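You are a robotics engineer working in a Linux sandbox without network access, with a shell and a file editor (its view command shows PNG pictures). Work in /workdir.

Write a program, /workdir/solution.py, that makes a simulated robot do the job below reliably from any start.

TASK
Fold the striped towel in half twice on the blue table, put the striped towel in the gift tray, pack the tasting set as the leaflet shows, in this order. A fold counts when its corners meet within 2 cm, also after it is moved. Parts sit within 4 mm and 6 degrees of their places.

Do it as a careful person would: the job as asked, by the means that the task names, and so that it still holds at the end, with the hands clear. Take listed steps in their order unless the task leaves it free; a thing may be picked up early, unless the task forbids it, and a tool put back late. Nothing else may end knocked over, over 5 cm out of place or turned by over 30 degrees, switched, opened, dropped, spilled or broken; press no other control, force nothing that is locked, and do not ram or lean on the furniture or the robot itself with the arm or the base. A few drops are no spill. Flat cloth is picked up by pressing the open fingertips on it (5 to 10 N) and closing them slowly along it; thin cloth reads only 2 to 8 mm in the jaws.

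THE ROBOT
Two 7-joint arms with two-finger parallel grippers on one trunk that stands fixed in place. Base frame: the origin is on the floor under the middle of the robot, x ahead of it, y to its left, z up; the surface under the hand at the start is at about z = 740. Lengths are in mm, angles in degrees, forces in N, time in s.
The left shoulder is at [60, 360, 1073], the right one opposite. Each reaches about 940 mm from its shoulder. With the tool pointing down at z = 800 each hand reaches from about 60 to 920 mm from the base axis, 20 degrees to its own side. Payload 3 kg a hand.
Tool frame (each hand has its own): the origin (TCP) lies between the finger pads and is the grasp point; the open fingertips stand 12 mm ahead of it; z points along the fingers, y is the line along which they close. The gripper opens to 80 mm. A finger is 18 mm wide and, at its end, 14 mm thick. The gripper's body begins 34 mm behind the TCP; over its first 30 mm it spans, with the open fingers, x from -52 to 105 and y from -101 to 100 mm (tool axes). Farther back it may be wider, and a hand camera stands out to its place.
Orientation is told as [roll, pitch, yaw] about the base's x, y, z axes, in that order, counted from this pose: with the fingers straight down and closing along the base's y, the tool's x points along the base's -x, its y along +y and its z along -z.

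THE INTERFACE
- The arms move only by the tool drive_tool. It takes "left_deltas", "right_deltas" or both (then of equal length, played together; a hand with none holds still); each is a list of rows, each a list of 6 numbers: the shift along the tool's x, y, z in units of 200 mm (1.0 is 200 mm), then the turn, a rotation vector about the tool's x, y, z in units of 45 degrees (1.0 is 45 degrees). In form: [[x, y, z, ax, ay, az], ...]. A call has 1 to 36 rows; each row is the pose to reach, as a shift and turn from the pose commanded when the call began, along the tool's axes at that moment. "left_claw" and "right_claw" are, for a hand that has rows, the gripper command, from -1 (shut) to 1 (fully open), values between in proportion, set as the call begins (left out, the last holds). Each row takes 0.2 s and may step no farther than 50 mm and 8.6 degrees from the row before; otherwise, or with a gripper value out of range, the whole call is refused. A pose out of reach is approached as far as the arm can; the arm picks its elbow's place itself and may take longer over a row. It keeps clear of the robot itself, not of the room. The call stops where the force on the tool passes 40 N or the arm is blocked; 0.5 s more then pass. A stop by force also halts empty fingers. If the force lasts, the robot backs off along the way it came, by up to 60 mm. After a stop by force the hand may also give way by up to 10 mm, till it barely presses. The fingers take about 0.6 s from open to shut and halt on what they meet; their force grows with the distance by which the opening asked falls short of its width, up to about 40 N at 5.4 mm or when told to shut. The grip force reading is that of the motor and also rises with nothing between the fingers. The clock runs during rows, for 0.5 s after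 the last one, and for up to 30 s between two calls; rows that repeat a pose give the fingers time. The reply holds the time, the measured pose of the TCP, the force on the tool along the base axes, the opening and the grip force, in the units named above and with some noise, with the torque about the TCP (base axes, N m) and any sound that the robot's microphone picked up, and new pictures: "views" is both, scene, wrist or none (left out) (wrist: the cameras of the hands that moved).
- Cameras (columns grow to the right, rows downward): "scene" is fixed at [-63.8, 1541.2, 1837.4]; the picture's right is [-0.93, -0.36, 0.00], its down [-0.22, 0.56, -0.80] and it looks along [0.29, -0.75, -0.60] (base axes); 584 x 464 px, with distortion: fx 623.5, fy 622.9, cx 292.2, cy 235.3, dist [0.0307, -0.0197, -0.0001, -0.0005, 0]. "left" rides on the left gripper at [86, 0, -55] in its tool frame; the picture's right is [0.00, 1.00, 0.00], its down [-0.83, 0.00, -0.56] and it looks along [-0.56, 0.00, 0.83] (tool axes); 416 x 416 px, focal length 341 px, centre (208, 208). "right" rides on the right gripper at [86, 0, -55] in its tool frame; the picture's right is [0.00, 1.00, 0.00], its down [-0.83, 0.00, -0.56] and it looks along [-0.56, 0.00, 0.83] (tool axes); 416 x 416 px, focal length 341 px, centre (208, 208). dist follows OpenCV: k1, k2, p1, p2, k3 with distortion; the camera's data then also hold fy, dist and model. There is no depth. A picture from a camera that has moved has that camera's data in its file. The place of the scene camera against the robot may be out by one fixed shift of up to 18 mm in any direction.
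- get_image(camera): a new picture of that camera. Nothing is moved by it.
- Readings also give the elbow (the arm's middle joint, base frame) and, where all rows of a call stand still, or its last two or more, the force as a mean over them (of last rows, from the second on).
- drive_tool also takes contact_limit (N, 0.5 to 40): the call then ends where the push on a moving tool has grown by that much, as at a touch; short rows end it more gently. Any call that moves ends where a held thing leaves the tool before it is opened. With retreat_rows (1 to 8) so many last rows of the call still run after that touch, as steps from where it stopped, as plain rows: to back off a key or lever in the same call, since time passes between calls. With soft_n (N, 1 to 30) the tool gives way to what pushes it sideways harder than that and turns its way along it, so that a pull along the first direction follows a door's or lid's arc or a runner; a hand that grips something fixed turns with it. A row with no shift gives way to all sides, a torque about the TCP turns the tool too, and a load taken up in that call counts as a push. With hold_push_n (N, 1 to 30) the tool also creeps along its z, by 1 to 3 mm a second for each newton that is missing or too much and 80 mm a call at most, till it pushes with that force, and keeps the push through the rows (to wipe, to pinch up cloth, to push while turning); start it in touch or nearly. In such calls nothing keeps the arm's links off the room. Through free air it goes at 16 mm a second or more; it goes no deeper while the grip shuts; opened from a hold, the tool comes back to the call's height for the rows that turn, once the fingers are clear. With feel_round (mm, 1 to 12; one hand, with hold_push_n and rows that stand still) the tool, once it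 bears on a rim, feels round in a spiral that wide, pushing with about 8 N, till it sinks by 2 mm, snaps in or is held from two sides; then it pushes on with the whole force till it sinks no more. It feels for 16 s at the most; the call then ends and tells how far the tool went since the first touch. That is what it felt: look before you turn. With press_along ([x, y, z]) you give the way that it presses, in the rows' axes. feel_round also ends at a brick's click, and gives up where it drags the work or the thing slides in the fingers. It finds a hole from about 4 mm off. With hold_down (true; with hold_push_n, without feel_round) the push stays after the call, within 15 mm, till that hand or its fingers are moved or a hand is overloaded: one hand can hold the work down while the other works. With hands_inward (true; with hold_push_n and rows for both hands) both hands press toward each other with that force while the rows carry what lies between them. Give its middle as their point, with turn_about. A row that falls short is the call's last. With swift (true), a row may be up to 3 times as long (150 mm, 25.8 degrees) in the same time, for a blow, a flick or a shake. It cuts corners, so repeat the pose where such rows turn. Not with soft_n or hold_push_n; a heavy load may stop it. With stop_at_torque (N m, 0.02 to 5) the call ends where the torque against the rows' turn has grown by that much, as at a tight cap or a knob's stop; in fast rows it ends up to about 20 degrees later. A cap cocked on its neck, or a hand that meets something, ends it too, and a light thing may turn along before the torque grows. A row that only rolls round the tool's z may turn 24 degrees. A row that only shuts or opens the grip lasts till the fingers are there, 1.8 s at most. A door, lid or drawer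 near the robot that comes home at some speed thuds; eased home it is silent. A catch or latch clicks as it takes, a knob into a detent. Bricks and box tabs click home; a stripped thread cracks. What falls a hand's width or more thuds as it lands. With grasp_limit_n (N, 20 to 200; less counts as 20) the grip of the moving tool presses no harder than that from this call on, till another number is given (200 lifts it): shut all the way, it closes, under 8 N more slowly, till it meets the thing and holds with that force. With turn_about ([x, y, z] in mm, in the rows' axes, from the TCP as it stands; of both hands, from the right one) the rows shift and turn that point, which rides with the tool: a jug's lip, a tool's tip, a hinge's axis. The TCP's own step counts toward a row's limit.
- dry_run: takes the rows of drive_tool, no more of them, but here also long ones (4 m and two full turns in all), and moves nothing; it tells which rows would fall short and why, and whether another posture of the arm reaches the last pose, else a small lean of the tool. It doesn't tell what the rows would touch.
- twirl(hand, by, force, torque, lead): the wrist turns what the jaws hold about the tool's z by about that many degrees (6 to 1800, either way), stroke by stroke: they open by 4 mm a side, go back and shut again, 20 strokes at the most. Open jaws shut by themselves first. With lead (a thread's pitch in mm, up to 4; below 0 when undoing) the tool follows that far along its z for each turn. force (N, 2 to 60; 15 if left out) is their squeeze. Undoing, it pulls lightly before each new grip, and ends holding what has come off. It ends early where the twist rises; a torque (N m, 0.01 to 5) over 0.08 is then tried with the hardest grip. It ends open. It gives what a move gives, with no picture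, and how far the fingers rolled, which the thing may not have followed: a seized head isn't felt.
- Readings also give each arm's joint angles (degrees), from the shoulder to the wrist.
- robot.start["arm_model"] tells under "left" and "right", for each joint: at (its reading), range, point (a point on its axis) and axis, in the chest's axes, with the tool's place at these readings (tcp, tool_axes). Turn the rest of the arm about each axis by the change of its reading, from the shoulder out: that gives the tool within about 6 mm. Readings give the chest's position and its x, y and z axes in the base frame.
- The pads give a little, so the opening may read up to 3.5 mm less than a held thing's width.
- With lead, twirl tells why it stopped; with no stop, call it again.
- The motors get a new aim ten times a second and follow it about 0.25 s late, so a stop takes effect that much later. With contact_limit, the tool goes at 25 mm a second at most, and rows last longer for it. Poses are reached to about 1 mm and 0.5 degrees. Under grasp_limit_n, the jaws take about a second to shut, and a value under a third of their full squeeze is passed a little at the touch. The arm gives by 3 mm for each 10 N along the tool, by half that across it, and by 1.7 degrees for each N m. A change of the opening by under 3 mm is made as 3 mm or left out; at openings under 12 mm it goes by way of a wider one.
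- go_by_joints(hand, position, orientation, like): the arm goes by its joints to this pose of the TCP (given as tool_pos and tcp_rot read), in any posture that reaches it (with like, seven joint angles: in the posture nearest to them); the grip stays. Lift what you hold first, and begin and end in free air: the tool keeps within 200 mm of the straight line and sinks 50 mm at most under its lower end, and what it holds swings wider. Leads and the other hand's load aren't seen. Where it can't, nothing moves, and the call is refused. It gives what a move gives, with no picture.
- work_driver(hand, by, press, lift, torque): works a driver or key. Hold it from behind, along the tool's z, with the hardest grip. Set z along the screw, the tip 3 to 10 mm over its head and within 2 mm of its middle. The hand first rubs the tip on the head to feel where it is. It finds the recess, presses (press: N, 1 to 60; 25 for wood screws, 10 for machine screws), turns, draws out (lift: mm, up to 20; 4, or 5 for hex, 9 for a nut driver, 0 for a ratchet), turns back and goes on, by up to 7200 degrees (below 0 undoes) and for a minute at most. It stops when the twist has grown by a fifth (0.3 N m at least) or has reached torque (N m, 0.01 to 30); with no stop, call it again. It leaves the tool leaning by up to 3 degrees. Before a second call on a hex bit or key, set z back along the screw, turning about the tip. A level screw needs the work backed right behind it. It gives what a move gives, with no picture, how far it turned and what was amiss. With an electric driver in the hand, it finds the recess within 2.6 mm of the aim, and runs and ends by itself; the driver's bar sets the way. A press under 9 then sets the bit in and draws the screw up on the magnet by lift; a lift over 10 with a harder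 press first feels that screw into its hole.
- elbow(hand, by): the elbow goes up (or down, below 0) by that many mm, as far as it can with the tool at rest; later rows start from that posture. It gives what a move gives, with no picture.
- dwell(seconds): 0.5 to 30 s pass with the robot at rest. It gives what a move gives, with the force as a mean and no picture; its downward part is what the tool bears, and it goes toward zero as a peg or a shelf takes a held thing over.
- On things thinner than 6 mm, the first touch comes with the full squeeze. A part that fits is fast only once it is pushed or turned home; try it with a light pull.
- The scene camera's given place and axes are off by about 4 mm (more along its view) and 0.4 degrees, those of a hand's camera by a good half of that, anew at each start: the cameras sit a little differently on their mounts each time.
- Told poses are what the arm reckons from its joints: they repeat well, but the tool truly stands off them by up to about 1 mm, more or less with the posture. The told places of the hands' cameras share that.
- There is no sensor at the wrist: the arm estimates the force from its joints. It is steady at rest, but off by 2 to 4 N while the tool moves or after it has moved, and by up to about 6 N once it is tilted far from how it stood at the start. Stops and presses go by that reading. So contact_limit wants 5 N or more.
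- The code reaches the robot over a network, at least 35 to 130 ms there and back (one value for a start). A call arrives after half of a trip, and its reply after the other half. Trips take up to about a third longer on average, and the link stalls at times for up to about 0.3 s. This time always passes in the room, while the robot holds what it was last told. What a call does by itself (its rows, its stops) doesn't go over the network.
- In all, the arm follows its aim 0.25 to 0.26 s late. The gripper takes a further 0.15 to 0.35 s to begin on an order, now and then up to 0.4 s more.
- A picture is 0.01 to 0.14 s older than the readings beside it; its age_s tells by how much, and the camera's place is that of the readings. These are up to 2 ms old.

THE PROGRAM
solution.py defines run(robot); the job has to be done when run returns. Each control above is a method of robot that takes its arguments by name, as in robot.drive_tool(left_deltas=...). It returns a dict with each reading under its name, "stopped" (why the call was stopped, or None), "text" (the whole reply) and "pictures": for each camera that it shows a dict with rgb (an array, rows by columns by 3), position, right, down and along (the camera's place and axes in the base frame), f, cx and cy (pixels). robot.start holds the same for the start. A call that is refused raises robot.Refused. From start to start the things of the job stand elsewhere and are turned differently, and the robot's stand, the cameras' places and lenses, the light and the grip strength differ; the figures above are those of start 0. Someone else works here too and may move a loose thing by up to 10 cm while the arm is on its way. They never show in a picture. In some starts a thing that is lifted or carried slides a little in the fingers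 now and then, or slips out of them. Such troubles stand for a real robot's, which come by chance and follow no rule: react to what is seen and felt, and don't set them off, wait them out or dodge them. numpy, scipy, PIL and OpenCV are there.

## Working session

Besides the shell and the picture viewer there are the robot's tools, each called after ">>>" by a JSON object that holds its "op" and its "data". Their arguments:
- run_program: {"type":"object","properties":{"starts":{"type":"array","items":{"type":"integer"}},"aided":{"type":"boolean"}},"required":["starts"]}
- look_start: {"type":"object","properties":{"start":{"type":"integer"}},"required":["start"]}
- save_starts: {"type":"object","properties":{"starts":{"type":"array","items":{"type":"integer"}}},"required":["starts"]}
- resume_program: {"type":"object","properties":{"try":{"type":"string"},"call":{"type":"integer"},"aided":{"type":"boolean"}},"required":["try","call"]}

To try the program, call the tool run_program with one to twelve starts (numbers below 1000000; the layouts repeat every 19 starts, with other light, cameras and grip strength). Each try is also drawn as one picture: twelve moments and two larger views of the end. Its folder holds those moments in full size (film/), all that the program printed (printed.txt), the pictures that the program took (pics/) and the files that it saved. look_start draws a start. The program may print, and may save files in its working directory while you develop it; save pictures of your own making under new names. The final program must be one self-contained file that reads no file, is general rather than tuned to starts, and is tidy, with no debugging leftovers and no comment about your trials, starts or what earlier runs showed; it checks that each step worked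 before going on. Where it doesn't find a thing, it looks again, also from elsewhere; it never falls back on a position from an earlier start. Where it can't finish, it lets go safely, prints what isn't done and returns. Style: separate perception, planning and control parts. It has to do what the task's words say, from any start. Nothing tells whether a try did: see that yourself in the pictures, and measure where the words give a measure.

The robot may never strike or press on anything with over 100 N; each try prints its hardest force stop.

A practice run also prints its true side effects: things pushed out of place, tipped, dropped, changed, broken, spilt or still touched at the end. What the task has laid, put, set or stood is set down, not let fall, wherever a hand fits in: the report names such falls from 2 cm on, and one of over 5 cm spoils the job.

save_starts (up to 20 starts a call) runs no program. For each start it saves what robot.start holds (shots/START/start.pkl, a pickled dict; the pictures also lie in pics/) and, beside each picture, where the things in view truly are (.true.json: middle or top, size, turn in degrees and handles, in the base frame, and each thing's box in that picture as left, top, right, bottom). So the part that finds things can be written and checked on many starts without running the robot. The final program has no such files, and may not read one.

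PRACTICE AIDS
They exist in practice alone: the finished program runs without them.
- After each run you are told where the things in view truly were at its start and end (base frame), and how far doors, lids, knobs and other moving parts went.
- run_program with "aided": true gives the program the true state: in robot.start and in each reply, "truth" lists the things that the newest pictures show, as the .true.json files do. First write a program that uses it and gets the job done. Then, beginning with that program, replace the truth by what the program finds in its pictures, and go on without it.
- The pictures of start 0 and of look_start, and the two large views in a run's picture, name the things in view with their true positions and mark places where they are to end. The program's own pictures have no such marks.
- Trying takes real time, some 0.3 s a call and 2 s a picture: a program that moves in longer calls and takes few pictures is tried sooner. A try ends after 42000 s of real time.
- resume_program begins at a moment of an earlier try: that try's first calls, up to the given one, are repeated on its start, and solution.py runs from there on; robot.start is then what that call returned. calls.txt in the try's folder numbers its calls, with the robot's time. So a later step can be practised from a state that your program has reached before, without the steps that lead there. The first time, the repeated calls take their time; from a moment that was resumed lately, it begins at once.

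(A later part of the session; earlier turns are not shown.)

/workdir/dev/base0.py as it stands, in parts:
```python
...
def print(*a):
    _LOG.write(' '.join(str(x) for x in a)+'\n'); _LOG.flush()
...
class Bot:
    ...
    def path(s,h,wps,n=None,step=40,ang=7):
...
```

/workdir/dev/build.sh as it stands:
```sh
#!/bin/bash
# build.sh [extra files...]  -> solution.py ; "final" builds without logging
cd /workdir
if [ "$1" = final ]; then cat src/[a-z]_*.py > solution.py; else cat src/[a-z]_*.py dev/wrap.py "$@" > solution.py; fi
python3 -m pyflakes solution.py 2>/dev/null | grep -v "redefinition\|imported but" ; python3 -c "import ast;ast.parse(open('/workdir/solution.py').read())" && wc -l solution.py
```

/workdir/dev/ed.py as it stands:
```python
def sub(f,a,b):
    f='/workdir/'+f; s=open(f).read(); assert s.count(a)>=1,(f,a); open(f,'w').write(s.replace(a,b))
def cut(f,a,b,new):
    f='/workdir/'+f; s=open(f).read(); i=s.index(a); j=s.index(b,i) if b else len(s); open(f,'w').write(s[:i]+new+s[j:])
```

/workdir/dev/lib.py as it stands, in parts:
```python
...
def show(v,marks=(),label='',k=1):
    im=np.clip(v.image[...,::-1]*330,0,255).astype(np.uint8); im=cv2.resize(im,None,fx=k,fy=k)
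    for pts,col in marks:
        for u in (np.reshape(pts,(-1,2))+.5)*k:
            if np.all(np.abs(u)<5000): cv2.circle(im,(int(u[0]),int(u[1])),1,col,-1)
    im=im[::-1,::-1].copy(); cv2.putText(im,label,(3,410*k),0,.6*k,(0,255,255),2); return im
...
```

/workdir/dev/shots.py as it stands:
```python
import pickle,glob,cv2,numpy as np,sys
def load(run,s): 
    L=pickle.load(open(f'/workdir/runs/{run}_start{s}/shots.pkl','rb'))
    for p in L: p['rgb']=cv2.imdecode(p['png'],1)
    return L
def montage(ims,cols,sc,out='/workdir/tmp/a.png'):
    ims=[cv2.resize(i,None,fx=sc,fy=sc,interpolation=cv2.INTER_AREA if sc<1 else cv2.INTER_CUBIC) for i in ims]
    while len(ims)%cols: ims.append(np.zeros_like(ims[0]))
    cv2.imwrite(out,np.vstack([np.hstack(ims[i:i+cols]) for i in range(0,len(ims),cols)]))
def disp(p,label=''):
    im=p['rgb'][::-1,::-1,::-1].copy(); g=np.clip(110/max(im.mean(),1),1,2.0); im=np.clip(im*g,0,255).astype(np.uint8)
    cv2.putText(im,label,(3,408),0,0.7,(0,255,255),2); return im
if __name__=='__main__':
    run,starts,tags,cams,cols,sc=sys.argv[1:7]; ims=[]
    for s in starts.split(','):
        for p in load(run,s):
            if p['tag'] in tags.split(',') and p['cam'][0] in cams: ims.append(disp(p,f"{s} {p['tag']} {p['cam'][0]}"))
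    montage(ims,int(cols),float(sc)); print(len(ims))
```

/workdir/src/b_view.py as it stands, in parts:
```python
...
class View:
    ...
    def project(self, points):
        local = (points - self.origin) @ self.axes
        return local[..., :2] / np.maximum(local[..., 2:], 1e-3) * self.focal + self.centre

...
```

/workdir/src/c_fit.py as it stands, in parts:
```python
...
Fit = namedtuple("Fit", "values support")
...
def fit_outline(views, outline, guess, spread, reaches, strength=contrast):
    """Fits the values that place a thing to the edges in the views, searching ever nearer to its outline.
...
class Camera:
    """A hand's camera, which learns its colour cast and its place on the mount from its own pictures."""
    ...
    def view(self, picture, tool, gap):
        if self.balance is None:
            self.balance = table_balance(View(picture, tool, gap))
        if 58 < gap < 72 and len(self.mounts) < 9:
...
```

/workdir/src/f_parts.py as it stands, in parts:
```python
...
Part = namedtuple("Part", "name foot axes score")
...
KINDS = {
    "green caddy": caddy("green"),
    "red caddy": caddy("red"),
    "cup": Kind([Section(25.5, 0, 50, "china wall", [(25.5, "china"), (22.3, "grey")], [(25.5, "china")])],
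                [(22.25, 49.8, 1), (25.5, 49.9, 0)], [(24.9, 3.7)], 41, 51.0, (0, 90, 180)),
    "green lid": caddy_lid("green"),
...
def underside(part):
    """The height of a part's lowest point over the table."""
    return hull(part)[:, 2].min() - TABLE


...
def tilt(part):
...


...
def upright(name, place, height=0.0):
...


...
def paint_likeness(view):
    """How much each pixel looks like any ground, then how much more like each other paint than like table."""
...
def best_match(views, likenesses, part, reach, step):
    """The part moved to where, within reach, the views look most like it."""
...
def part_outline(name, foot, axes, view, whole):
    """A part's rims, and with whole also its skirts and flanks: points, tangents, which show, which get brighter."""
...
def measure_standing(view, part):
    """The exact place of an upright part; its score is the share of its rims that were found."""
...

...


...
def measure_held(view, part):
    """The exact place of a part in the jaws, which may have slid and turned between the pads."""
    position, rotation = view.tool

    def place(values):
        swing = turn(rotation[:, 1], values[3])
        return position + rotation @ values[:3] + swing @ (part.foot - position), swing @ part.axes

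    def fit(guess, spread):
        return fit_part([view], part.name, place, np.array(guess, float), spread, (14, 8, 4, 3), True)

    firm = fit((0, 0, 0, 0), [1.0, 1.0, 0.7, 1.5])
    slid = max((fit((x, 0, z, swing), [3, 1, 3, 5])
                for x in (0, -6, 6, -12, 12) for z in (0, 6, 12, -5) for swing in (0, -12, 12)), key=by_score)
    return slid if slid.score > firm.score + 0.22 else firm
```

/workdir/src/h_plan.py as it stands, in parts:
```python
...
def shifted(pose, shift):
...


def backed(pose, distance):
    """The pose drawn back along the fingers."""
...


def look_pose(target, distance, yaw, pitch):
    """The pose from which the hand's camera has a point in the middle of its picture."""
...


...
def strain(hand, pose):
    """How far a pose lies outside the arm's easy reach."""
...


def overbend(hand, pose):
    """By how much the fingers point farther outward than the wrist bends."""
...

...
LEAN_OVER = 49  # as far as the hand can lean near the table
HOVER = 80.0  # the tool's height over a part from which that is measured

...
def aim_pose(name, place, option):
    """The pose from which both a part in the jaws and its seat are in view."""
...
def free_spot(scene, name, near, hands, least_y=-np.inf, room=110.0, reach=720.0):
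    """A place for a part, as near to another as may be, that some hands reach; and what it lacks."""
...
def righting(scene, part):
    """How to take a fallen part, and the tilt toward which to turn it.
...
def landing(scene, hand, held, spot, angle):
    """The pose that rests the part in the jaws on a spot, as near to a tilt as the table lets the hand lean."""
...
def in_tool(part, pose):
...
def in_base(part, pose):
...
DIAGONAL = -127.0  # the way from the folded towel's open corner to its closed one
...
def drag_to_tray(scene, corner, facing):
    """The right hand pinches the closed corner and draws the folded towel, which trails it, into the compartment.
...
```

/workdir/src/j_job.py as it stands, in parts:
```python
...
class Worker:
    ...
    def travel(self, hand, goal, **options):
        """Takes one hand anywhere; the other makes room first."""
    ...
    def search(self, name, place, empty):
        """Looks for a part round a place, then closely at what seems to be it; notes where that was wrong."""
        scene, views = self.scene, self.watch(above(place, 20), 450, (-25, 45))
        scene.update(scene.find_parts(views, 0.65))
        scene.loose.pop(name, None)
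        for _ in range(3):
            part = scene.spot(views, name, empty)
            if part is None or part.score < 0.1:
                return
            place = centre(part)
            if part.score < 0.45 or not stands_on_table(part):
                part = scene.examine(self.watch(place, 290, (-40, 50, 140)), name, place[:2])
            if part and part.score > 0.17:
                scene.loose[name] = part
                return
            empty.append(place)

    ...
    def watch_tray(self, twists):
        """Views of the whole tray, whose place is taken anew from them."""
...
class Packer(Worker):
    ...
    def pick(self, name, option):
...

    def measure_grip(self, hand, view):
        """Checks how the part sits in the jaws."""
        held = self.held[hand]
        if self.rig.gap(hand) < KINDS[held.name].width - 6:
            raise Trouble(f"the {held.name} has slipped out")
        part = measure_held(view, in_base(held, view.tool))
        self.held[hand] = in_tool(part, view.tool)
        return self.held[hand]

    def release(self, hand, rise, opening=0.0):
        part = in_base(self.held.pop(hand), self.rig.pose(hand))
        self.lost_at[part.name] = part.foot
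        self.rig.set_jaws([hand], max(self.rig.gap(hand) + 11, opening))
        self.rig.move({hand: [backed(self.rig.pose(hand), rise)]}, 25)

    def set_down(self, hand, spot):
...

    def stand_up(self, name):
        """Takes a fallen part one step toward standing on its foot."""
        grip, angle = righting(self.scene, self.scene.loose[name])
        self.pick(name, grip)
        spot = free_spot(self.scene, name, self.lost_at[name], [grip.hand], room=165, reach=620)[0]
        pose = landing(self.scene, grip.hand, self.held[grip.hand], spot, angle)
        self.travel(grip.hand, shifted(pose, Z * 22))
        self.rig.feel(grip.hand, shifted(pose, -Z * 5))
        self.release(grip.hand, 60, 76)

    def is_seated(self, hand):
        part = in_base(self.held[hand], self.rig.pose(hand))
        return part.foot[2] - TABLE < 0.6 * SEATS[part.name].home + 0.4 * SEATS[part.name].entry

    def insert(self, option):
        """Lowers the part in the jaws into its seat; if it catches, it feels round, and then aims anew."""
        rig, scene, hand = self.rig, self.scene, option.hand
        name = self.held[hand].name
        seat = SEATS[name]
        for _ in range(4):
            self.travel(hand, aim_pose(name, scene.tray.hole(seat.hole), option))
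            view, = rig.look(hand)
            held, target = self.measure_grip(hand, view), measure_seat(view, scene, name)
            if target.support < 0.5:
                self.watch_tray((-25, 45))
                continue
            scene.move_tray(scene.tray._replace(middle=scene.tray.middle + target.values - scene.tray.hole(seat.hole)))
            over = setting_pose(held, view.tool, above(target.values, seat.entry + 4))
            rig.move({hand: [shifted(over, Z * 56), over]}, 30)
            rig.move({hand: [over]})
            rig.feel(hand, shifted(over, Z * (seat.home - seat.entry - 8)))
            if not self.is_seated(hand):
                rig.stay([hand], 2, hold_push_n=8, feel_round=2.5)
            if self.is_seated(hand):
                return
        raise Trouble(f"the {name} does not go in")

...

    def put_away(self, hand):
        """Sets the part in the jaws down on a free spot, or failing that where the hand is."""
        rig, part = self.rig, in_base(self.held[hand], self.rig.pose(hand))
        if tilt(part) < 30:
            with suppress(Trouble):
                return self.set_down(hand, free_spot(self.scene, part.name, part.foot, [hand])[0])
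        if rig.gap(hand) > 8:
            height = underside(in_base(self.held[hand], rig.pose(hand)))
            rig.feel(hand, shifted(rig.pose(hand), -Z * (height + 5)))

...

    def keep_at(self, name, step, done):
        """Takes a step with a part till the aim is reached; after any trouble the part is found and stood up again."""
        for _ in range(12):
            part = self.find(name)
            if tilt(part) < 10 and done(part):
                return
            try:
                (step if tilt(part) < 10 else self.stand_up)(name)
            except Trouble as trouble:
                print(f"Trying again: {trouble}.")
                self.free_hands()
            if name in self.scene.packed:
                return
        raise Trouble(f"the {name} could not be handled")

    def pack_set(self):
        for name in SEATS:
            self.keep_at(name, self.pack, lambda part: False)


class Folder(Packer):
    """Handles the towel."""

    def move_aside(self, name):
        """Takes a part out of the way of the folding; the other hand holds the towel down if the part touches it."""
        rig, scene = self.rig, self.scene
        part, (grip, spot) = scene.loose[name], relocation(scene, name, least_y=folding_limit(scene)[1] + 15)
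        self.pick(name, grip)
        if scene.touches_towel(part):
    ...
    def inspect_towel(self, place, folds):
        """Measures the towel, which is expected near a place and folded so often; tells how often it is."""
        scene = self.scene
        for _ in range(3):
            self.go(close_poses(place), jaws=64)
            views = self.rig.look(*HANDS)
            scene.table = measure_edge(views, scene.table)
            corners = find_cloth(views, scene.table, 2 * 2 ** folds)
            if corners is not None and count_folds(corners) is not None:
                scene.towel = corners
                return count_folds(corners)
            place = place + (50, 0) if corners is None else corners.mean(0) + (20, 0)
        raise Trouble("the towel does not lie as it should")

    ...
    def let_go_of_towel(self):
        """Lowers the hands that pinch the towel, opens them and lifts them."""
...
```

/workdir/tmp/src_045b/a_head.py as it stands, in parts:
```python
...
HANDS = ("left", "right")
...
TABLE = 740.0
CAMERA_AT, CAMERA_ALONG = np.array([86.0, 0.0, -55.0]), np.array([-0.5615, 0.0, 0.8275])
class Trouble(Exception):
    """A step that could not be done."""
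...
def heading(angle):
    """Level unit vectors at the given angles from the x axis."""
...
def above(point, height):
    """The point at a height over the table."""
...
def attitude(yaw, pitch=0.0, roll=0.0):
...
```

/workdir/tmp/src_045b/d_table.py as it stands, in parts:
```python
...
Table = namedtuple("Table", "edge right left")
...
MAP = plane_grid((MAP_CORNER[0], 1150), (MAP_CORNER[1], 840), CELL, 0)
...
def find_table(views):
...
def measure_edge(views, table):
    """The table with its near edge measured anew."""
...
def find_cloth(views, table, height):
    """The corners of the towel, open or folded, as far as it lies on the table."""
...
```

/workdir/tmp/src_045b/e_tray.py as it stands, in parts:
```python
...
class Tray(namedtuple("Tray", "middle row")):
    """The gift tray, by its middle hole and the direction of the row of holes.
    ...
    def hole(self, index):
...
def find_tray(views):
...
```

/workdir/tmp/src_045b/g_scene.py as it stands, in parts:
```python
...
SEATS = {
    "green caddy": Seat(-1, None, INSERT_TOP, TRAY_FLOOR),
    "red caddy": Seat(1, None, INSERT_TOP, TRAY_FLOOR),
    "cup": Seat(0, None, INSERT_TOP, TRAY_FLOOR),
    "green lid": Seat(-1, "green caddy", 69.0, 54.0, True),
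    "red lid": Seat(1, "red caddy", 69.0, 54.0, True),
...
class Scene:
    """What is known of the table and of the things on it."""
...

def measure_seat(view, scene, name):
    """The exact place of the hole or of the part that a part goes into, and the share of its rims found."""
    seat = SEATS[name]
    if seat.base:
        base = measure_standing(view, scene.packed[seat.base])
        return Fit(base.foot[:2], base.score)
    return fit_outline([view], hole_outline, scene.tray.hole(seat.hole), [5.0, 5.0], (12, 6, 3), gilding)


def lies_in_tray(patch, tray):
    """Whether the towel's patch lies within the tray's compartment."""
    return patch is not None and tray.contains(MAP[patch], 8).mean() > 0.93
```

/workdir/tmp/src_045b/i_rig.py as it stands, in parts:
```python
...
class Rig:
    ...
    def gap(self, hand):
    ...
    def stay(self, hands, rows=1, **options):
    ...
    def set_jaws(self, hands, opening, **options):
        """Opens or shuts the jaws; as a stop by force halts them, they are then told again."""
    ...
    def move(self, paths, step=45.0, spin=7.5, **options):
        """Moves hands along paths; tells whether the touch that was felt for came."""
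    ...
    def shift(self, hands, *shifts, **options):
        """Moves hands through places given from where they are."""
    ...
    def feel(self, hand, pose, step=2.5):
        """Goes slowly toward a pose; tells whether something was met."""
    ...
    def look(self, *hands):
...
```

View /workdir/tmp/a.png

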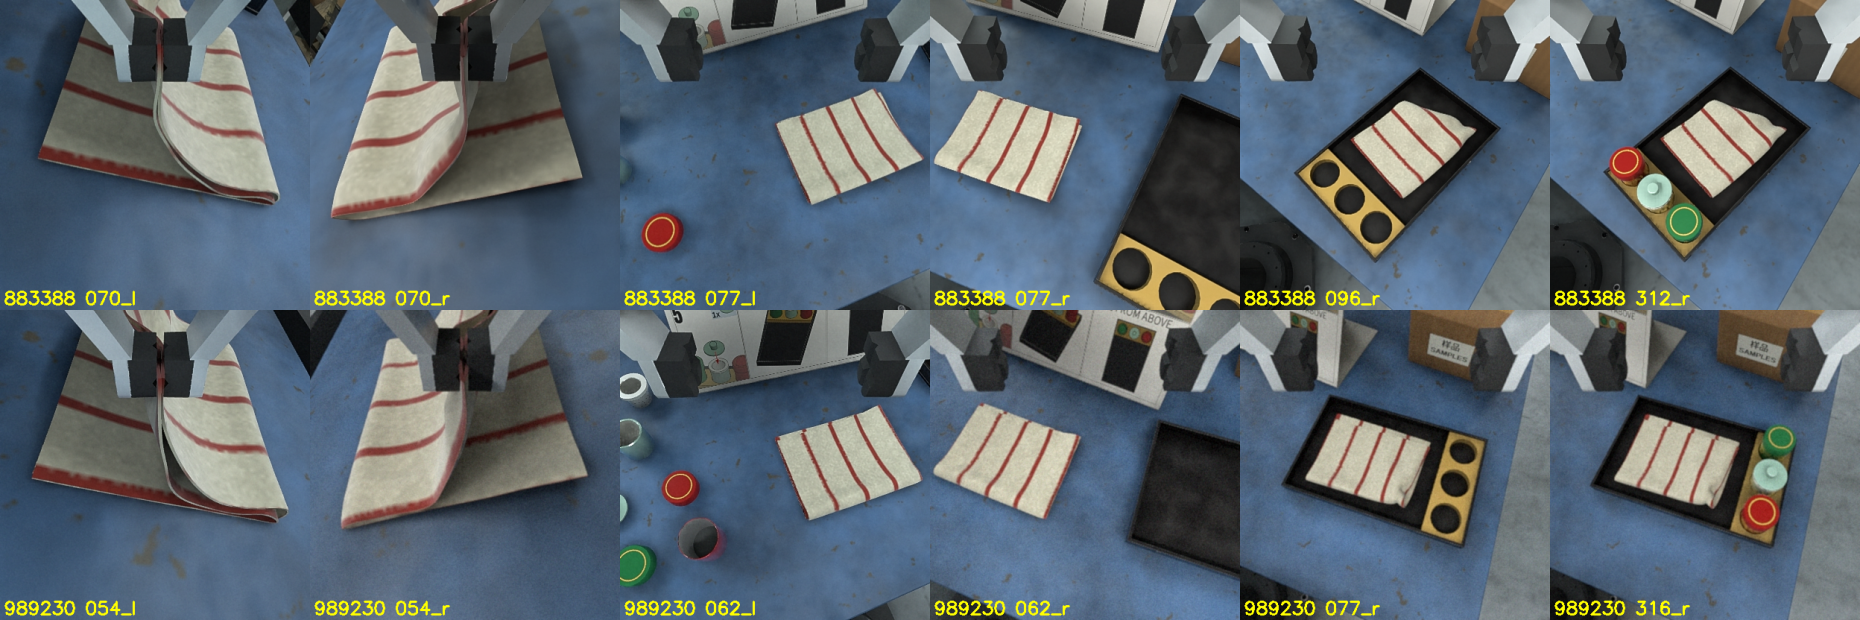

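```bash
cd /workdir; cat dev/drag.py; cat dev/x_drop.py | head -40; cat dev/x_pack.py; cat dev/ed.py; ls dev
```

```text
exec(open('/workdir/dev/lib.py').read())
import warnings,ast; warnings.simplefilter('ignore')
def scene_of(V):
    S=[v for v in V if 'survey' in v.p['tag']]
    table=find_table(S); sc=Scene(S,table,find_tray(S),find_cloth(S[:2],table,2) if find_cloth(S[:2],table,2) is not None else find_cloth(S[2:4],table,2)); return sc
try: SC=pickle.load(open('/workdir/tmp/drag.pkl','rb'))
except Exception:
    SC={}
    for run in('040','042'):
        for s in runsof(run):
            if s%19 in SC: continue
            sc=scene_of(dviews(run,s)); txt=open(f'runs/{run}_start{s}/log.txt').read().split('> lay_in_tray')[0]
            sc.towel=np.array(ast.literal_eval(re.findall(r'find_cloth (\[\[.*?\]\])',txt)[-1])); SC[s%19]=sc
    pickle.dump(SC,open('/workdir/tmp/drag.pkl','wb'))
ims=[]
for k in sorted(SC):
    sc=SC[k]; pinch,path=drag_to_tray(sc,sc.towel[1],DIAGONAL)
    im=np.full((300,260,3),255,np.uint8); px=lambda p:np.int32(np.stack([(150-np.asarray(p)[...,1])/3.4,(1000-np.asarray(p)[...,0])/3.],-1))
    im[:]=np.where((sc.from_clutter(np.stack(np.meshgrid(1000-3.*np.arange(300),150-3.4*np.arange(260),indexing='ij'),-1))<0)[...,None],200,255)
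    t=sc.tray; c=t.middle+heading(t.row-90)[:2]*126
    cv2.polylines(im,[px([c+a*104*heading(t.row)[:2]+b*165*heading(t.row-90)[:2] for a,b in((1,1),(1,-1),(-1,-1),(-1,1))])],True,(0,0,0))
    for i in(-1,0,1): cv2.circle(im,tuple(px(t.hole(i)).tolist()),8,(0,150,200))
    cv2.polylines(im,[px(sc.towel)],True,(0,0,255)); cv2.polylines(im,[px([p[0][:2] for p in [pinch]+path])],False,(255,0,0))
    cv2.line(im,tuple(px((sc.table.edge,150)).tolist()),tuple(px((sc.table.edge,sc.table.right)).tolist()),(255,128,0))
    for p in path[4::5]+path[-1:]:
        f=bearing(p[1][:,0]); q=p[0][:2]-16*-heading(f)[:2]; R=turn(Z,f+127)[:2,:2]
        cv2.polylines(im,[px(q+np.array([[0,0],[148,0],[148,197],[0,197]])@R.T)],True,(0,180,0))
    final=wrap(sc.tray.row+DIAGONAL,-90,180)
    cv2.putText(im,'L%d res %.0f'%(k,wrap(bearing(path[-1][1][:,0])-final)),(2,295),0,.5,(0,0,0),1); ims.append(im)
ims+=[ims[0]*0]*(-len(ims)%7)
cv2.imwrite('tmp/a.png',np.vstack([np.hstack(ims[i:i+7]) for i in range(0,len(ims),7)]))
import time
for k in sorted(SC):
    sc=SC[k]; t0=time.time(); pinch,path=drag_to_tray(sc,sc.towel[1],DIAGONAL); P=np.array([p[0][:2] for p in path[:-1]]); F=np.array([bearing(p[1][:,0]) for p in path[:-1]])
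    sl=[wrap(bearing(d)-f) for d,f in zip(np.diff(P,axis=0),F)]
    print('yaw %.0f twist %.0f'%(bearing(-path[-1][1][:,0]),wrist_angles('right',path[-1])[0]),'L%d res %.0f slant first %.0f last %.0f max %.0f len %.0f %.1fs'%(k,wrap(F[-1]-wrap(sc.tray.row+DIAGONAL,-90,180)),sl[0],sl[-1],max(np.abs(sl)),norm(np.diff(P,axis=0)).sum(),time.time()-t0))
_insert=Packer.insert; _SAB={}
def _sab(s,option):
    rig,hand=s.rig,option.hand; name=s.held[hand].name
    if not _SAB:
        rng=np.random.default_rng(int(abs(rig.robot.start['left_tool_pos'][1])*10)+SEED); _SAB['rng']=rng
        for n in rng.choice(list(SEATS),NDROP,replace=False): _SAB[n]=rng.choice(KINDS_OF_DROP)
        if FIXED: _SAB.update(FIXED)
    kind=_SAB.pop(name,None); rng=_SAB['rng']
    if kind is None: return _insert(s,option)
    log('SABOTAGE',name,kind); held=s.held[hand]; sc=s.scene
    def at(place,height,rot): return resting(name,place[:2],height,rot@held.axes).foot-rot@held.foot,rot
    if kind=='carry':
        goal=aim_pose(name,sc.tray.hole(SEATS[name].hole),option); way=s.way(hand,goal)
        ks=[k for k,p in enumerate(way[:-3]) if sc.tray.covers(p[0],70)] or [len(way)//2]; k=int(rng.choice(ks))
        s.travel(hand,way[k]); rig.move({hand:way[k+1:k+5]},jaws=76); rig.stay([hand],jaws=0); raise Trouble('sabotage')
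    if kind=='aim': s.travel(hand,aim_pose(name,sc.tray.hole(SEATS[name].hole),option))
    elif kind=='towel': p=sc.tray.compartment()+rng.uniform(-50,50,2); s.travel(hand,at(p,55,attitude(twisted(hand,p,0),rng.uniform(0,30))))
    elif kind=='rim': p=sc.tray.compartment()+heading(sc.tray.row)[:2]*104*np.sign(heading(sc.tray.row)[1]); s.travel(hand,at(p,44,attitude(twisted(hand,p,0),option.pitch)))
    else:
        p=free_spot(sc,name,np.array([480,SIDE[hand]*100.]),[hand],room=150,reach=560)[0]
        s.travel(hand,at(p,35 if kind=='side' else 90,attitude(twisted(hand,p,rng.uniform(60,100)),option.pitch+(60 if 'lid' not in name else 85))))
    rig.stay([hand],3,jaws=75); rig.shift([hand],Z*40); rig.stay([hand],jaws=0)
    raise Trouble('sabotage')
Packer.insert=_sab
FIXED=None; SEED=0; NDROP=3; KINDS_OF_DROP=['aim','aim','carry','carry','carry','carry','towel','rim']
def _run(robot):
    w=Folder(robot)
    for h in HANDS: w.rig.move({h:[shifted(w.rig.pose(h),Z*max(0,1000-w.rig.pose(h)[0][2]))]})
    w.survey(); w.pack_set(); w.check_result()
NDROP=0; FIXED={'green caddy':'side','cup':'side','green lid':'high','infuser':'side','cup lid':'high'}
def sub(f,a,b):
    f='/workdir/'+f; s=open(f).read(); assert s.count(a)>=1,(f,a); open(f,'w').write(s.replace(a,b))
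def cut(f,a,b,new):
    f='/workdir/'+f; s=open(f).read(); i=s.index(a); j=s.index(b,i) if b else len(s); open(f,'w').write(s[:i]+new+s[j:])
base0.py
base1.py
build.sh
c1.py
c2.py
c3.py
c4.py
c5.py
c6.py
c7.py
cloth.py
col.py
drag.py
ds.py
dslib.py
e1.py
e10.py
e11.py
e12.py
e13.py
e14.py
e15.py
e16.py
e2.py
e20.py
e21.py
e22.py
e23.py
e24.py
e3.py
e4.py
e5.py
e6.py
e7.py
e8.py
e9.py
ed.py
fold2.py
ik.py
intray.py
judge.py
keys.py
keys_gen.py
leaf.py
lib.py
logs.sh
map.py
mont.py
p1.py
page.py
pics.py
rec.sh
rect.py
shots.py
sum20.py
t1.py
t10.py
t11.py
t12.py
t13.py
t14.py
t15.py
t16.py
t2.py
t3.py
t4.py
t5.py
t6.py
t7.py
t8.py
t9.py
util.py
v1.py
v2.py
v3.py
v4.py
v5.py
wrap.py
x_cloth.py
x_drop.py
x_dry.py
x_feel.py
x_hand.py
x_look.py
x_pack.py
x_page.py
x_scoop.py
x_snag.py
x_survey.py
x_txt.py
```

```bash
cd /workdir; python3 - <<'E'
exec(open('dev/ed.py').read())
cut('src/f_parts.py','    firm = fit((0, 0, 0, 0)',None,'''    best = fit((0, 0, 0, 0), [1.0, 1.0, 0.7, 1.5])
    for enough, swings in ((0.78, (0, -12, 12)), (0.5, (-25, 25, -38, 38, -51, 51, -64, 64))):
        if best.score < enough:
            slid = max((fit((x, 0, z, swing), [3, 1, 3, 5])
                        for x in (0, -6, 6, -12, 12) for z in (0, 6, 12, -5) for swing in swings), key=by_score)
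            best = slid if slid.score > best.score + 0.22 else best
    return best
''')
cut('src/g_scene.py','def measure_seat','def lies_in_tray','''def measure_seat(view, scene, name):
    """The exact place of the hole or of the part that a part goes into, and the share of its rims found."""
    def fit(shift):
        if seat.base:
            base = scene.packed[seat.base]
            base = measure_standing(view, base._replace(foot=base.foot + shift))
            return Fit(base.foot[:2], base.score)
        return fit_outline([view], hole_outline, scene.tray.hole(seat.hole) + shift[:2], [5.0, 5.0], (12, 6, 3), gilding)

    seat = SEATS[name]
    near = fit(np.zeros(3))
    around = heading(np.arange(0, 360, 45)) * 11
    return near if near.support > 0.6 else max(near, *map(fit, around), key=lambda each: each.support)


''')
E
cat >> dev/lib.py <<'E'
import json
def fviews(d):
    cams={h:Camera() for h in HANDS}; out={}
    A=np.array([[0,1,0],[-0.8275,0,-0.5615],[-0.5615,0,0.8275]]).T
    for f in sorted(glob.glob(f'/workdir/runs/{d}/pics/*.png')):
        n,c=os.path.basename(f)[:-4].split('_')
        if c=='scene' or int(n)==0: continue
        p={k:np.array(v) for k,v in json.load(open(f[:-4]+'.json')).items()}; p['rgb']=cv2.imread(f)[...,::-1]
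        R=Rotation.from_matrix(np.column_stack([p['right'],p['down'],p['along']])@A.T).as_matrix()
        out[int(n),c[0]]=cams[c].view(p,(p['position']-R@CAMERA_AT,R),64 if int(n)<10 else 57)
    return out
E
cat > dev/h1.py <<'E'
exec(open('/workdir/dev/lib.py').read())
import time,warnings; warnings.simplefilter('ignore')
V=fviews('047_start778820'); ims=[]
for k in (162,177,184,291,465):
    v=V[k,'l' if k==162 else 'r']; v.gap=49
    held=Part('cup',np.array([0,0,41.]),attitude(0).T,0)
    t0=time.time(); r=measure_held(v,in_base(held,v.tool)); h=in_tool(r,v.tool)
    print(k,'score %.2f tilt %.0f'%(r.score,tilt(r)),'grip point',h.foot+h.axes[:,2]*41,'%.1fs'%(time.time()-t0))
    P,_,sh,_=part_outline('cup',r.foot,r.axes,v,True); ims.append(show(v,[(v.project(P[sh]),(0,0,255))],str(k)))
S=[V[k] for k in V if k[0]<10]; table=find_table(S); sc=Scene(S,table,find_tray([V[83,'r']]),find_cloth(S[:2],table,2)); print(sc.tray)
for k in (177,184,291,465,190,297): print(k,measure_seat(V[k,'r'],sc,'cup'))
for k in (186,188,293,306,369,532,534):
    v=V[k,'r']; v.gap=64; tr=find_tray([v]); L=[paint_likeness(v)]
    print(k,tr,[(n,round(best_match([v],L,upright(n,sc.tray.hole(SEATS[n].hole),SEATS[n].home),15,1.5).score,2)) for n in ('green caddy','red caddy','cup','green lid','red lid')])
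cv2.imwrite('tmp/a.png',np.hstack(ims[1:4]))
E
python3 dev/h1.py
```

```text
162 score 0.72 tilt 0 grip point [0.13 0.22 0.14] 1.1s
177 score 0.43 tilt 30 grip point [2.92 0.11 2.14] 4.3s
184 score 0.55 tilt 70 grip point [-0.13  0.51 16.06] 4.4s
291 score 0.78 tilt 1 grip point [ 0.08 -0.12  0.08] 1.2s
465 score 0.81 tilt 1 grip point [-0.12 -0.   -0.08] 0.0s
Tray(middle=array([ 718.97, -310.14]), row=np.float64(297.30877382776714))
177 Fit(values=array([ 718.12, -310.8 ]), support=np.float64(0.9682539682539683))
184 Fit(values=array([ 710.64, -303.04]), support=np.float64(1.0))
291 Fit(values=array([ 710.46, -303.  ]), support=np.float64(1.0))
465 Fit(values=array([ 709.87, -303.22]), support=np.float64(0.890625))
190 Fit(values=array([ 710.67, -302.81]), support=np.float64(0.3387096774193548))
297 Fit(values=array([ 710.63, -303.06]), support=np.float64(0.35))
186 None [('green caddy', np.float64(0.38)), ('red caddy', np.float64(0.35)), ('cup', np.float64(0.24)), ('green lid', np.float64(0.12)), ('red lid', np.float64(0.14))]
188 None [('green caddy', np.float64(0.42)), ('red caddy', np.float64(0.39)), ('cup', np.float64(0.22)), ('green lid', np.float64(0.19)), ('red lid', np.float64(0.21))]
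293 None [('green caddy', np.float64(0.38)), ('red caddy', np.float64(0.26)), ('cup', np.float64(0.36)), ('green lid', np.float64(0.12)), ('red lid', np.float64(0.42))]
306 None [('green caddy', np.float64(0.39)), ('red caddy', np.float64(0.25)), ('cup', np.float64(0.35)), ('green lid', np.float64(0.13)), ('red lid', np.float64(0.42))]
369 None [('green caddy', np.float64(0.38)), ('red caddy', np.float64(0.24)), ('cup', np.float64(0.12)), ('green lid', np.float64(0.09)), ('red lid', np.float64(0.37))]
532 None [('green caddy', np.float64(0.19)), ('red caddy', np.float64(0.25)), ('cup', np.float64(0.28)), ('green lid', np.float64(0.5)), ('red lid', np.float64(0.38))]
534 None [('green caddy', np.float64(0.17)), ('red caddy', np.float64(0.26)), ('cup', np.float64(0.24)), ('green lid', np.float64(0.55)), ('red lid', np.float64(0.42))]
```

View /workdir/tmp/a.png

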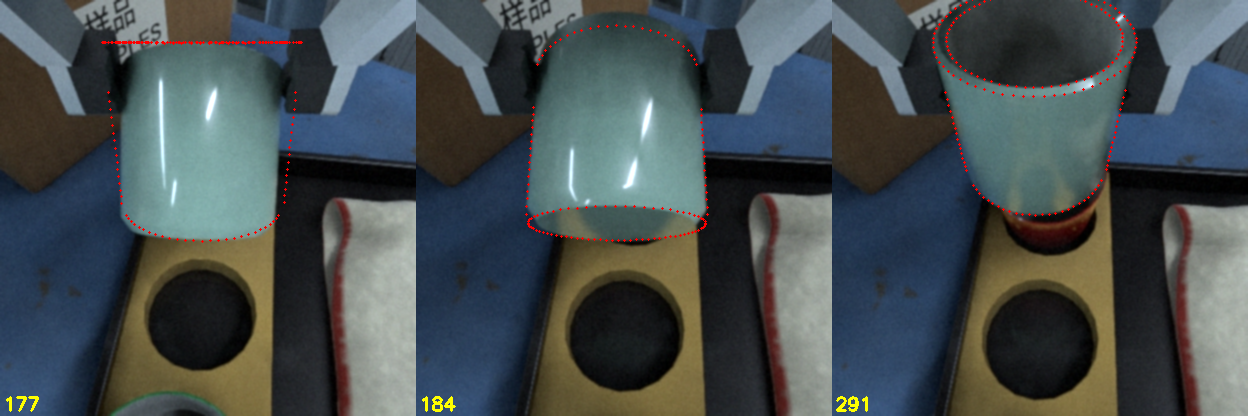

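```bash
cd /workdir; python3 - <<'E'
exec(open('dev/ed.py').read())
cut('src/j_job.py','    def measure_grip','    def release','''    def measure_grip(self, hand, view):
        """Checks how the part sits in the jaws."""
        name = self.held[hand].name
        if self.rig.gap(hand) < KINDS[name].width - 6:
            raise Trouble(f"the {name} has slipped out")
        part = measure_held(view, in_base(self.held[hand], view.tool))
        if part.score < 0.3:
            raise Trouble(f"the {name} cannot be made out in the jaws")
        self.held[hand] = in_tool(part, view.tool)
        if tilt(part) > MOST_SWING:
            raise Trouble(f"the {name} has turned in the jaws")
        return self.held[hand]

''')
cut('src/j_job.py','    def stand_up','    def is_seated','''    def lay_down(self, hand, near, angle):
        """Rests the part in the jaws on a roomy spot, as near to a tilt as may be."""
        spot = free_spot(self.scene, self.held[hand].name, near, [hand], room=165, reach=620)[0]
        pose = landing(self.scene, hand, self.held[hand], spot, angle)
        self.travel(hand, shifted(pose, Z * 22))
        self.rig.feel(hand, shifted(pose, -Z * 12))
        self.release(hand, 60, 76)

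    def stand_up(self, name):
        """Takes a fallen part one step toward standing on its foot."""
        grip, angle = righting(self.scene, self.scene.loose[name])
        self.pick(name, grip)
        self.lay_down(grip.hand, self.lost_at[name], angle)

''')
sub('src/j_job.py','''            if target.support < 0.5:
                self.watch_tray((-25, 45))
                continue
''','''            if target.support < 0.5:
                self.free_hands()
                self.watch_tray((-25, 45))
                if seat.base:
                    self.lost_at[seat.base] = scene.packed.pop(seat.base).foot
                raise Trouble(f"the seat of the {name} is not where it should be")
''')
sub('src/j_job.py','''        for _ in range(4):
            self.travel(hand, aim_pose(''','''        for _ in range(3):
            self.travel(hand, aim_pose(''')
cut('src/j_job.py','    def put_away','    def keep_at','''    def still_holds(self, hand):
        """Whether a part is in the jaws, once they have had time to shut on nothing."""
        if hand in self.held:
            self.rig.stay([hand], 6)
        return hand in self.held and self.rig.gap(hand) > 8

    def put_away(self, hand):
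        """Puts the part in the jaws down: upright on a free spot, else as it hangs, else where the hand is."""
        rig, part = self.rig, in_base(self.held[hand], self.rig.pose(hand))
        with suppress(Trouble):
            if tilt(part) <= MOST_SWING:
                self.set_down(hand, free_spot(self.scene, part.name, part.foot, [hand])[0])
        with suppress(Trouble):
            if self.still_holds(hand):
                self.lay_down(hand, part.foot, 0)
        with suppress(Trouble):
            if self.still_holds(hand):
                height = underside(in_base(self.held[hand], rig.pose(hand)))
                rig.feel(hand, shifted(rig.pose(hand), -Z * (height + 5)))

    def free_hands(self):
        """Lets go of whatever is still in the jaws and lifts the open hands."""
        rig = self.rig
        for hand in HANDS:
            if self.still_holds(hand):
                self.put_away(hand)
            if hand in self.held:
                self.lost_at[self.held.pop(hand).name] = rig.pose(hand)[0]
            if rig.pose(hand)[0][2] < TABLE + 150:
                rig.set_jaws([hand], max(rig.gap(hand), 66))
                with suppress(Trouble):
                    rig.move({hand: [backed(rig.pose(hand), 60)]}, 25)

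''')
cut('src/j_job.py','    def pack_set','class Folder','''    def pack_set(self):
        """Packs the missing parts in their order, going back to any that has left its seat."""
        packed = self.scene.packed
        for _ in range(len(SEATS) + 4):
            name = next((each for each in SEATS if each not in packed), None)
            if name is None:
                return
            self.keep_at(name, self.pack, lambda part: SEATS[part.name].base not in (None, *packed))
        raise Trouble("the parts do not stay in their seats")


''')
sub('src/j_job.py','packed = self.scene.packed\n        for _ in','scene = self.scene\n        for _ in')
sub('src/j_job.py','if each not in packed), None)','if each not in scene.packed), None)')
sub('src/j_job.py','not in (None, *packed))','not in (None, *scene.packed))')
sub('src/j_job.py','''                self.keep_at(name, self.pack, lambda part: False)
        if not lies''','''        self.pack_set()
        if not lies''')
sub('src/h_plan.py','''HOVER = 80.0''','''MOST_SWING = 22  # how far a part may have turned in the jaws and still be set down upright
HOVER = 80.0''')
E
sed -n '/def keep_at/,/def pack_set/p' src/j_job.py; grep -n "" runs/047_start778820/calls.txt | sed -n '138,160p' | tr '\n' ';'; python3 dev/drag.py
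```

```text
    def keep_at(self, name, step, done):
        """Takes a step with a part till the aim is reached; after any trouble the part is found and stood up again."""
        for _ in range(12):
            part = self.find(name)
            if tilt(part) < 10 and done(part):
                return
            try:
                (step if tilt(part) < 10 else self.stand_up)(name)
            except Trouble as trouble:
                print(f"Trying again: {trouble}.")
                self.free_hands()
            if name in self.scene.packed:
                return
        raise Trouble(f"the {name} could not be handled")

    def pack_set(self):
138:138 303.0 s drive_tool;139:139 304.1 s drive_tool;140:140 305.9 s drive_tool;141:141 307.6 s drive_tool;142:142 314.4 s drive_tool;143:143 315.3 s drive_tool;144:144 318.1 s drive_tool;145:145 319.0 s drive_tool;146:146 320.2 s drive_tool;147:147 337.5 s drive_tool;148:148 339.1 s drive_tool;149:149 340.0 s drive_tool;150:150 343.9 s drive_tool;151:151 344.8 s drive_tool;152:152 348.5 s drive_tool;153:153 349.3 s drive_tool;154:154 354.1 s drive_tool;155:155 354.9 s drive_tool;156:156 358.8 s drive_tool;157:157 359.7 s drive_tool;158:158 363.4 s drive_tool;159:159 364.2 s drive_tool;160:160 369.0 s drive_tool;yaw 155 twist 155 L0 res -0 slant first 28 last 40 max 40 len 414 0.9s
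yaw 149 twist 165 L1 res -0 slant first 25 last 27 max 28 len 537 0.7s
yaw 136 twist 137 L2 res -0 slant first 24 last 34 max 34 len 392 0.7s
yaw 126 twist 149 L3 res -0 slant first 22 last 22 max 22 len 499 0.7s
yaw 121 twist 138 L4 res 0 slant first 31 last 6 max 31 len 469 0.6s
yaw 66 twist 88 L5 res 0 slant first 44 last -38 max 44 len 486 0.5s
yaw 50 twist 68 L6 res 2 slant first 70 last -66 max 72 len 558 0.7s
yaw 50 twist 74 L7 res 0 slant first 52 last -44 max 52 len 509 0.7s
yaw -174 twist 180 L8 res 152 slant first 12 last 74 max 74 len 632 0.7s
yaw 146 twist 152 L9 res -0 slant first 12 last 39 max 39 len 443 0.7s
yaw 170 twist 174 L10 res -0 slant first 4 last 54 max 54 len 542 0.8s
yaw 97 twist 112 L11 res 0 slant first 33 last -23 max 33 len 402 0.7s
yaw 56 twist 76 L12 res 0 slant first 46 last -41 max 46 len 422 0.7s
yaw 121 twist 143 L13 res -0 slant first 25 last 13 max 25 len 542 0.7s
yaw 55 twist 71 L14 res 1 slant first 63 last -50 max 63 len 471 0.6s
yaw 153 twist 178 L15 res -1 slant first 25 last 58 max 67 len 585 0.8s
yaw 154 twist 166 L16 res -1 slant first 21 last 57 max 58 len 491 0.7s
yaw 119 twist 141 L17 res -0 slant first 24 last 16 max 24 len 488 0.7s
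yaw 161 twist 159 L18 res -0 slant first 23 last 45 max 45 len 428 0.8s
```

```bash
cd /workdir; sed -n '52,80p' runs/047_start883388/calls.txt | sed 's/ s drive_tool//' | tr '\n' ';'; head -3 runs/047_start883388/calls.txt; ls runs/047_start883388/film; cat dev/x_snag.py | head -30; cat dev/intray.py
```

```text
52 119.3;53 120.1;54 121.7;55 123.1;56 126.5;57 127.7;58 131.7;59 132.5;60 136.6;61 138.3 s go_by_joints;62 141.6;63 142.8;64 144.4;65 146.8;66 152.2;67 152.9;68 158.5;69 160.2;70 165.6;71 167.0 s go_by_joints;72 170.4;73 171.2;74 175.9;75 176.7;76 177.9;77 178.7;78 179.6;79 181.6;80 183.0;1 1.8 s drive_tool
2 2.5 s drive_tool
3 5.4 s drive_tool
00_0s.png
01_29s.png
02_52s.png
03_82s.png
04_109s.png
05_144s.png
06_192s.png
07_242s.png
08_299s.png
09_373s.png
10_460s.png
11_550s.png
def _run(robot):
    w=Folder(robot); rig=w.rig
    anchor=(above((475,-178),0),attitude(0)); away=heading(bearing(np.array([648,157])-anchor[0][:2]))
    rig.move({'right':[shifted(anchor,Z*200),shifted(anchor,Z*45)]},jaws=50)
    rig.press_on_cloth('right',anchor,50,9,hold_down=True)
    rig.look('left','right')
    def note(t): log(t,_towel()[:110],rig.readings['left_wrist_force'],rig.readings['right_wrist_force'],rig.pose('left')[0])
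    note('held')
    rig.shift(['left'],Z*1.5,away*65+Z*1.5,step=5); note('pull')
    rig.shift(['left'],Z*100,(40,200,100),(40,263,5),(40,263,-1),step=15)
    rig.stay(['left'],jaws=64); rig.shift(['left'],Z*100); rig.shift(['right'],Z*100); note('free')
    w.look_from(close_poses(np.array([505,-68.]))); note('seen')
exec(open('/workdir/dev/lib.py').read())
import sys
ims={}
for run in sys.argv[1:]:
  for s in runsof(run):
    L=[p for p in load(run,s) if 'lay_in_tray' in p['tag']]
    txt=open(f'runs/{run}_start{s}/log.txt').read()
    if not L: continue
    p=L[-1]; v=View(p,p['tcp'],p['gap']); v=View(p,p['tcp'],p['gap'],balance=table_balance(v))
    m=re.findall(r'find_tray Tray\(middle=array\(\[(.*?)\]\), row=([-\d.]+)',txt)[0]; t=Tray(np.array([float(x) for x in m[0].split(',')]),float(m[1]))
    a,b=np.meshgrid(np.arange(-130,130,1.5),np.arange(-60,320,1.5))
    P=above(t.middle,12)+a[...,None]*heading(t.row)+b[...,None]*heading(t.row-90)
    im=np.clip(np.nan_to_num(v.sample(P))[...,::-1]*330,0,255).astype(np.uint8).copy()
    sh=re.findall(r'share_in_tray (\S+)',txt)
    cv2.putText(im,'%d L%d %s'%(s,s%19,','.join(sh[:-1] or sh)),(2,248),0,.45,(0,255,255),1); ims[(s%19,s)]=im
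ims=[ims[k] for k in sorted(ims)]; ims+=[ims[0]*0]*(-len(ims)%8)
cv2.imwrite('tmp/a.png',np.vstack([np.hstack(ims[i:i+8]) for i in range(0,len(ims),8)]))
```

```bash
cd /workdir; python3 - <<'E'
exec(open('/workdir/dev/lib.py').read())
import warnings; warnings.simplefilter('ignore')
V=fviews('047_start883388'); S=[V[k] for k in V if k[0]<10]; table=find_table(S)
c=[V[77,'l'],V[77,'r']]; table=measure_edge(c,table); print(table,find_tray(S),find_cloth(c,table,8).tolist())
E
cat > dev/x_drag.py <<'E'
def _run(robot):
    w=Folder(robot); rig=w.rig
    sc=Scene.__new__(Scene); sc.table,sc.tray,sc.loose,sc.packed=TB,TR,{},{}; sc.clutter=np.full(MAP.shape[:2],200.); w.scene=sc
    start=rig.pose('right')[0][:2]
    pinch,path=drag_to_tray(sc,start+16*heading(DIAGONAL)[:2],DIAGONAL)
    for c in rig.cameras.values(): c.balance=1/255
    if FILM:
        rig.move({'left':[look_pose(above((640,-150),10),430,-95,20)]})
        for k in range(0,len(path),2):
            rig.move({'right':path[k:k+2]},25); rig.look('left')
    else: rig.move({'right':path},25)
    w.let_go_of_towel(); w.watch_tray([30])
E
```

```text
Table(edge=np.float64(341.99648606447255), right=np.float64(-537.0), left=np.float64(666.0)) Tray(middle=array([ 431.37, -286.47]), row=np.float64(82.89218559017061)) [[479.11223016480307, 118.04960956562412], [482.82480430078283, -82.1779052174073], [633.3765618583888, -82.88239806892214], [629.0344188824378, 118.51679550082127]]
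```

```bash
cd /workdir; cat > tmp/k.py <<'E'
TB=Table(342.,-537.,666.); TR=Tray(np.array([431.37,-286.47]),82.89); FILM=True
E
dev/build.sh dev/x_drag.py tmp/k.py
```

```text
2002 solution.py
```

>>> {"op": "resume_program", "data": {"try": "047_start883388", "call": 65, "aided": true}}

```text
start 883388: the program crashed; ended at 152 s after 1 calls; force stops 0; side effects: set towel is still touched; picture: runs/048_start883388/film.png
truly, at the start (base frame, mm): striped towel middle [543.0, 77.0, 741.0], its own corners [[394.0, 273.0, 741.0], [397.0, -121.0, 742.0], [693.0, -119.0, 741.0], [690.0, 275.0, 741.0]], 98% lying open; blue table top [690.0, 60.0, 740.0], turned -90.0 degrees; gift tray top [589.0, -308.0, 745.0], turned 82.0 degrees; gift tray middle [555.0, -304.0, 752.0], turned 82.0 degrees; tea caddy middle [617.0, 555.0, 772.0], turned 28.0 degrees; tea caddy middle [761.0, 228.0, 772.0], turned 46.0 degrees; tasting cup middle [635.0, 384.0, 765.0], turned 33.0 degrees; cup infuser middle [739.0, 389.0, 760.0], turned -13.0 degrees; cup lid middle [530.0, 530.0, 752.0], turned -148.0 degrees; caddy lid middle [540.0, 430.0, 749.0], turned -70.0 degrees; caddy lid middle [517.0, 330.0, 749.0], turned -98.0 degrees; samples carton middle [925.0, -380.0, 805.0], turned -93.0 degrees
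truly, at the end (base frame, mm): striped towel middle [548.0, 13.0, 745.0], its own corners [[625.0, 107.0, 744.0], [620.0, 105.0, 748.0], [621.0, 102.0, 741.0], [621.0, 105.0, 742.0]], 24% lying open; blue table top [690.0, 60.0, 740.0], turned -90.0 degrees; gift tray middle [555.0, -304.0, 752.0], turned 82.0 degrees; tea caddy middle [617.0, 555.0, 772.0], turned 28.0 degrees; tea caddy middle [763.0, 510.0, 772.0], turned 48.0 degrees; tasting cup middle [635.0, 384.0, 765.0], turned 33.0 degrees; cup infuser middle [739.0, 389.0, 760.0], turned -13.0 degrees; cup lid middle [530.0, 530.0, 752.0], turned -148.0 degrees; caddy lid middle [540.0, 430.0, 749.0], turned -70.0 degrees; caddy lid middle [517.0, 330.0, 749.0], turned -98.0 degrees; leaflet middle [921.0, 46.0, 873.0], turned -89.0 degrees
truly, parts that move: gummed tape dispenser feed button slides from 0 (shut) to 4 (open) mm: -0 at the start, -0 to -0 on the way, -0 at the end
Traceback (most recent call last):
  File "solution.py", line 1987, in run
    try: _run(robot)
         ~~~~^^^^^^^
  File "solution.py", line 1997, in _run
    rig.move({'left':[look_pose(above((640,-150),10),430,-95,20)]})
    ~~~~~~~~^^^^^^^^^^^^^^^^^^^^^^^^^^^^^^^^^^^^^^^^^^^^^^^^^^^^^^^
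  File "solution.py", line 1369, in move
    raise OutOfReach("a pose is out of reach")
<run_path>.OutOfReach: a pose is out of reach
```

```bash
cd /workdir; sed -i "s/look_pose(above((640,-150),10),430,-95,20)/look_pose(above((590,-170),10),430,-62,14)/" dev/x_drag.py; python3 - <<'E'
exec(open('/workdir/dev/lib.py').read())
p=look_pose(above((590,-170),10),430,-62,14); print(p[0],strain('left',p),overbend('left',p))
E
dev/build.sh dev/x_drag.py tmp/k.py
```

```text
[ 553.36 -101.08 1079.49] 0 0
2002 solution.py
```

>>> {"op": "resume_program", "data": {"try": "047_start883388", "call": 65, "aided": true}}

```text
start 883388: the program crashed; ended at 156 s after 4 calls; force stops 0; side effects: set towel is still touched; picture: runs/049_start883388/film.png
truly, at the start (base frame, mm): striped towel middle [543.0, 77.0, 741.0], its own corners [[394.0, 273.0, 741.0], [397.0, -121.0, 742.0], [693.0, -119.0, 741.0], [690.0, 275.0, 741.0]], 98% lying open; blue table top [690.0, 60.0, 740.0], turned -90.0 degrees; gift tray top [589.0, -308.0, 745.0], turned 82.0 degrees; gift tray middle [555.0, -304.0, 752.0], turned 82.0 degrees; tea caddy middle [617.0, 555.0, 772.0], turned 28.0 degrees; tea caddy middle [761.0, 228.0, 772.0], turned 46.0 degrees; tasting cup middle [635.0, 384.0, 765.0], turned 33.0 degrees; cup infuser middle [739.0, 389.0, 760.0], turned -13.0 degrees; cup lid middle [530.0, 530.0, 752.0], turned -148.0 degrees; caddy lid middle [540.0, 430.0, 749.0], turned -70.0 degrees; caddy lid middle [517.0, 330.0, 749.0], turned -98.0 degrees; samples carton middle [925.0, -380.0, 805.0], turned -93.0 degrees
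truly, at the end (base frame, mm): striped towel middle [531.0, -16.0, 750.0], its own corners [[599.0, 83.0, 744.0], [594.0, 80.0, 749.0], [595.0, 78.0, 741.0], [595.0, 81.0, 742.0]], 23% lying open; blue table top [690.0, 60.0, 740.0], turned -90.0 degrees; gift tray top [589.0, -308.0, 745.0], turned 82.0 degrees; gift tray middle [555.0, -304.0, 752.0], turned 82.0 degrees; tea caddy middle [617.0, 555.0, 772.0], turned 28.0 degrees; tea caddy middle [763.0, 510.0, 772.0], turned 48.0 degrees; tasting cup middle [635.0, 384.0, 765.0], turned 33.0 degrees; cup infuser middle [739.0, 389.0, 760.0], turned -13.0 degrees; cup lid middle [530.0, 530.0, 752.0], turned -148.0 degrees; caddy lid middle [540.0, 430.0, 749.0], turned -70.0 degrees; caddy lid middle [517.0, 330.0, 749.0], turned -98.0 degrees
Traceback (most recent call last):
  File "solution.py", line 1987, in run
    try: _run(robot)
         ~~~~^^^^^^^
  File "solution.py", line 1999, in _run
    rig.move({'right':path[k:k+2]},25); rig.look('left')
    ~~~~~~~~^^^^^^^^^^^^^^^^^^^^^^^^^^
  File "solution.py", line 1369, in move
    raise OutOfReach("a pose is out of reach")
<run_path>.OutOfReach: a pose is out of reach
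```

```bash
cd /workdir; sed -i "s/look_pose(above((590,-170),10),430,-62,14)/look_pose(above((600,-150),10),500,-84,-22)/" dev/x_drag.py; python3 - <<'E'
exec(open('/workdir/dev/lib.py').read())
p=look_pose(above((600,-150),10),500,-84,-22); print(p[0],strain('left',p),overbend('left',p))
E
dev/build.sh dev/x_drag.py tmp/k.py
```

```text
[ 567.08  163.23 1009.67] 0 0
2002 solution.py
```

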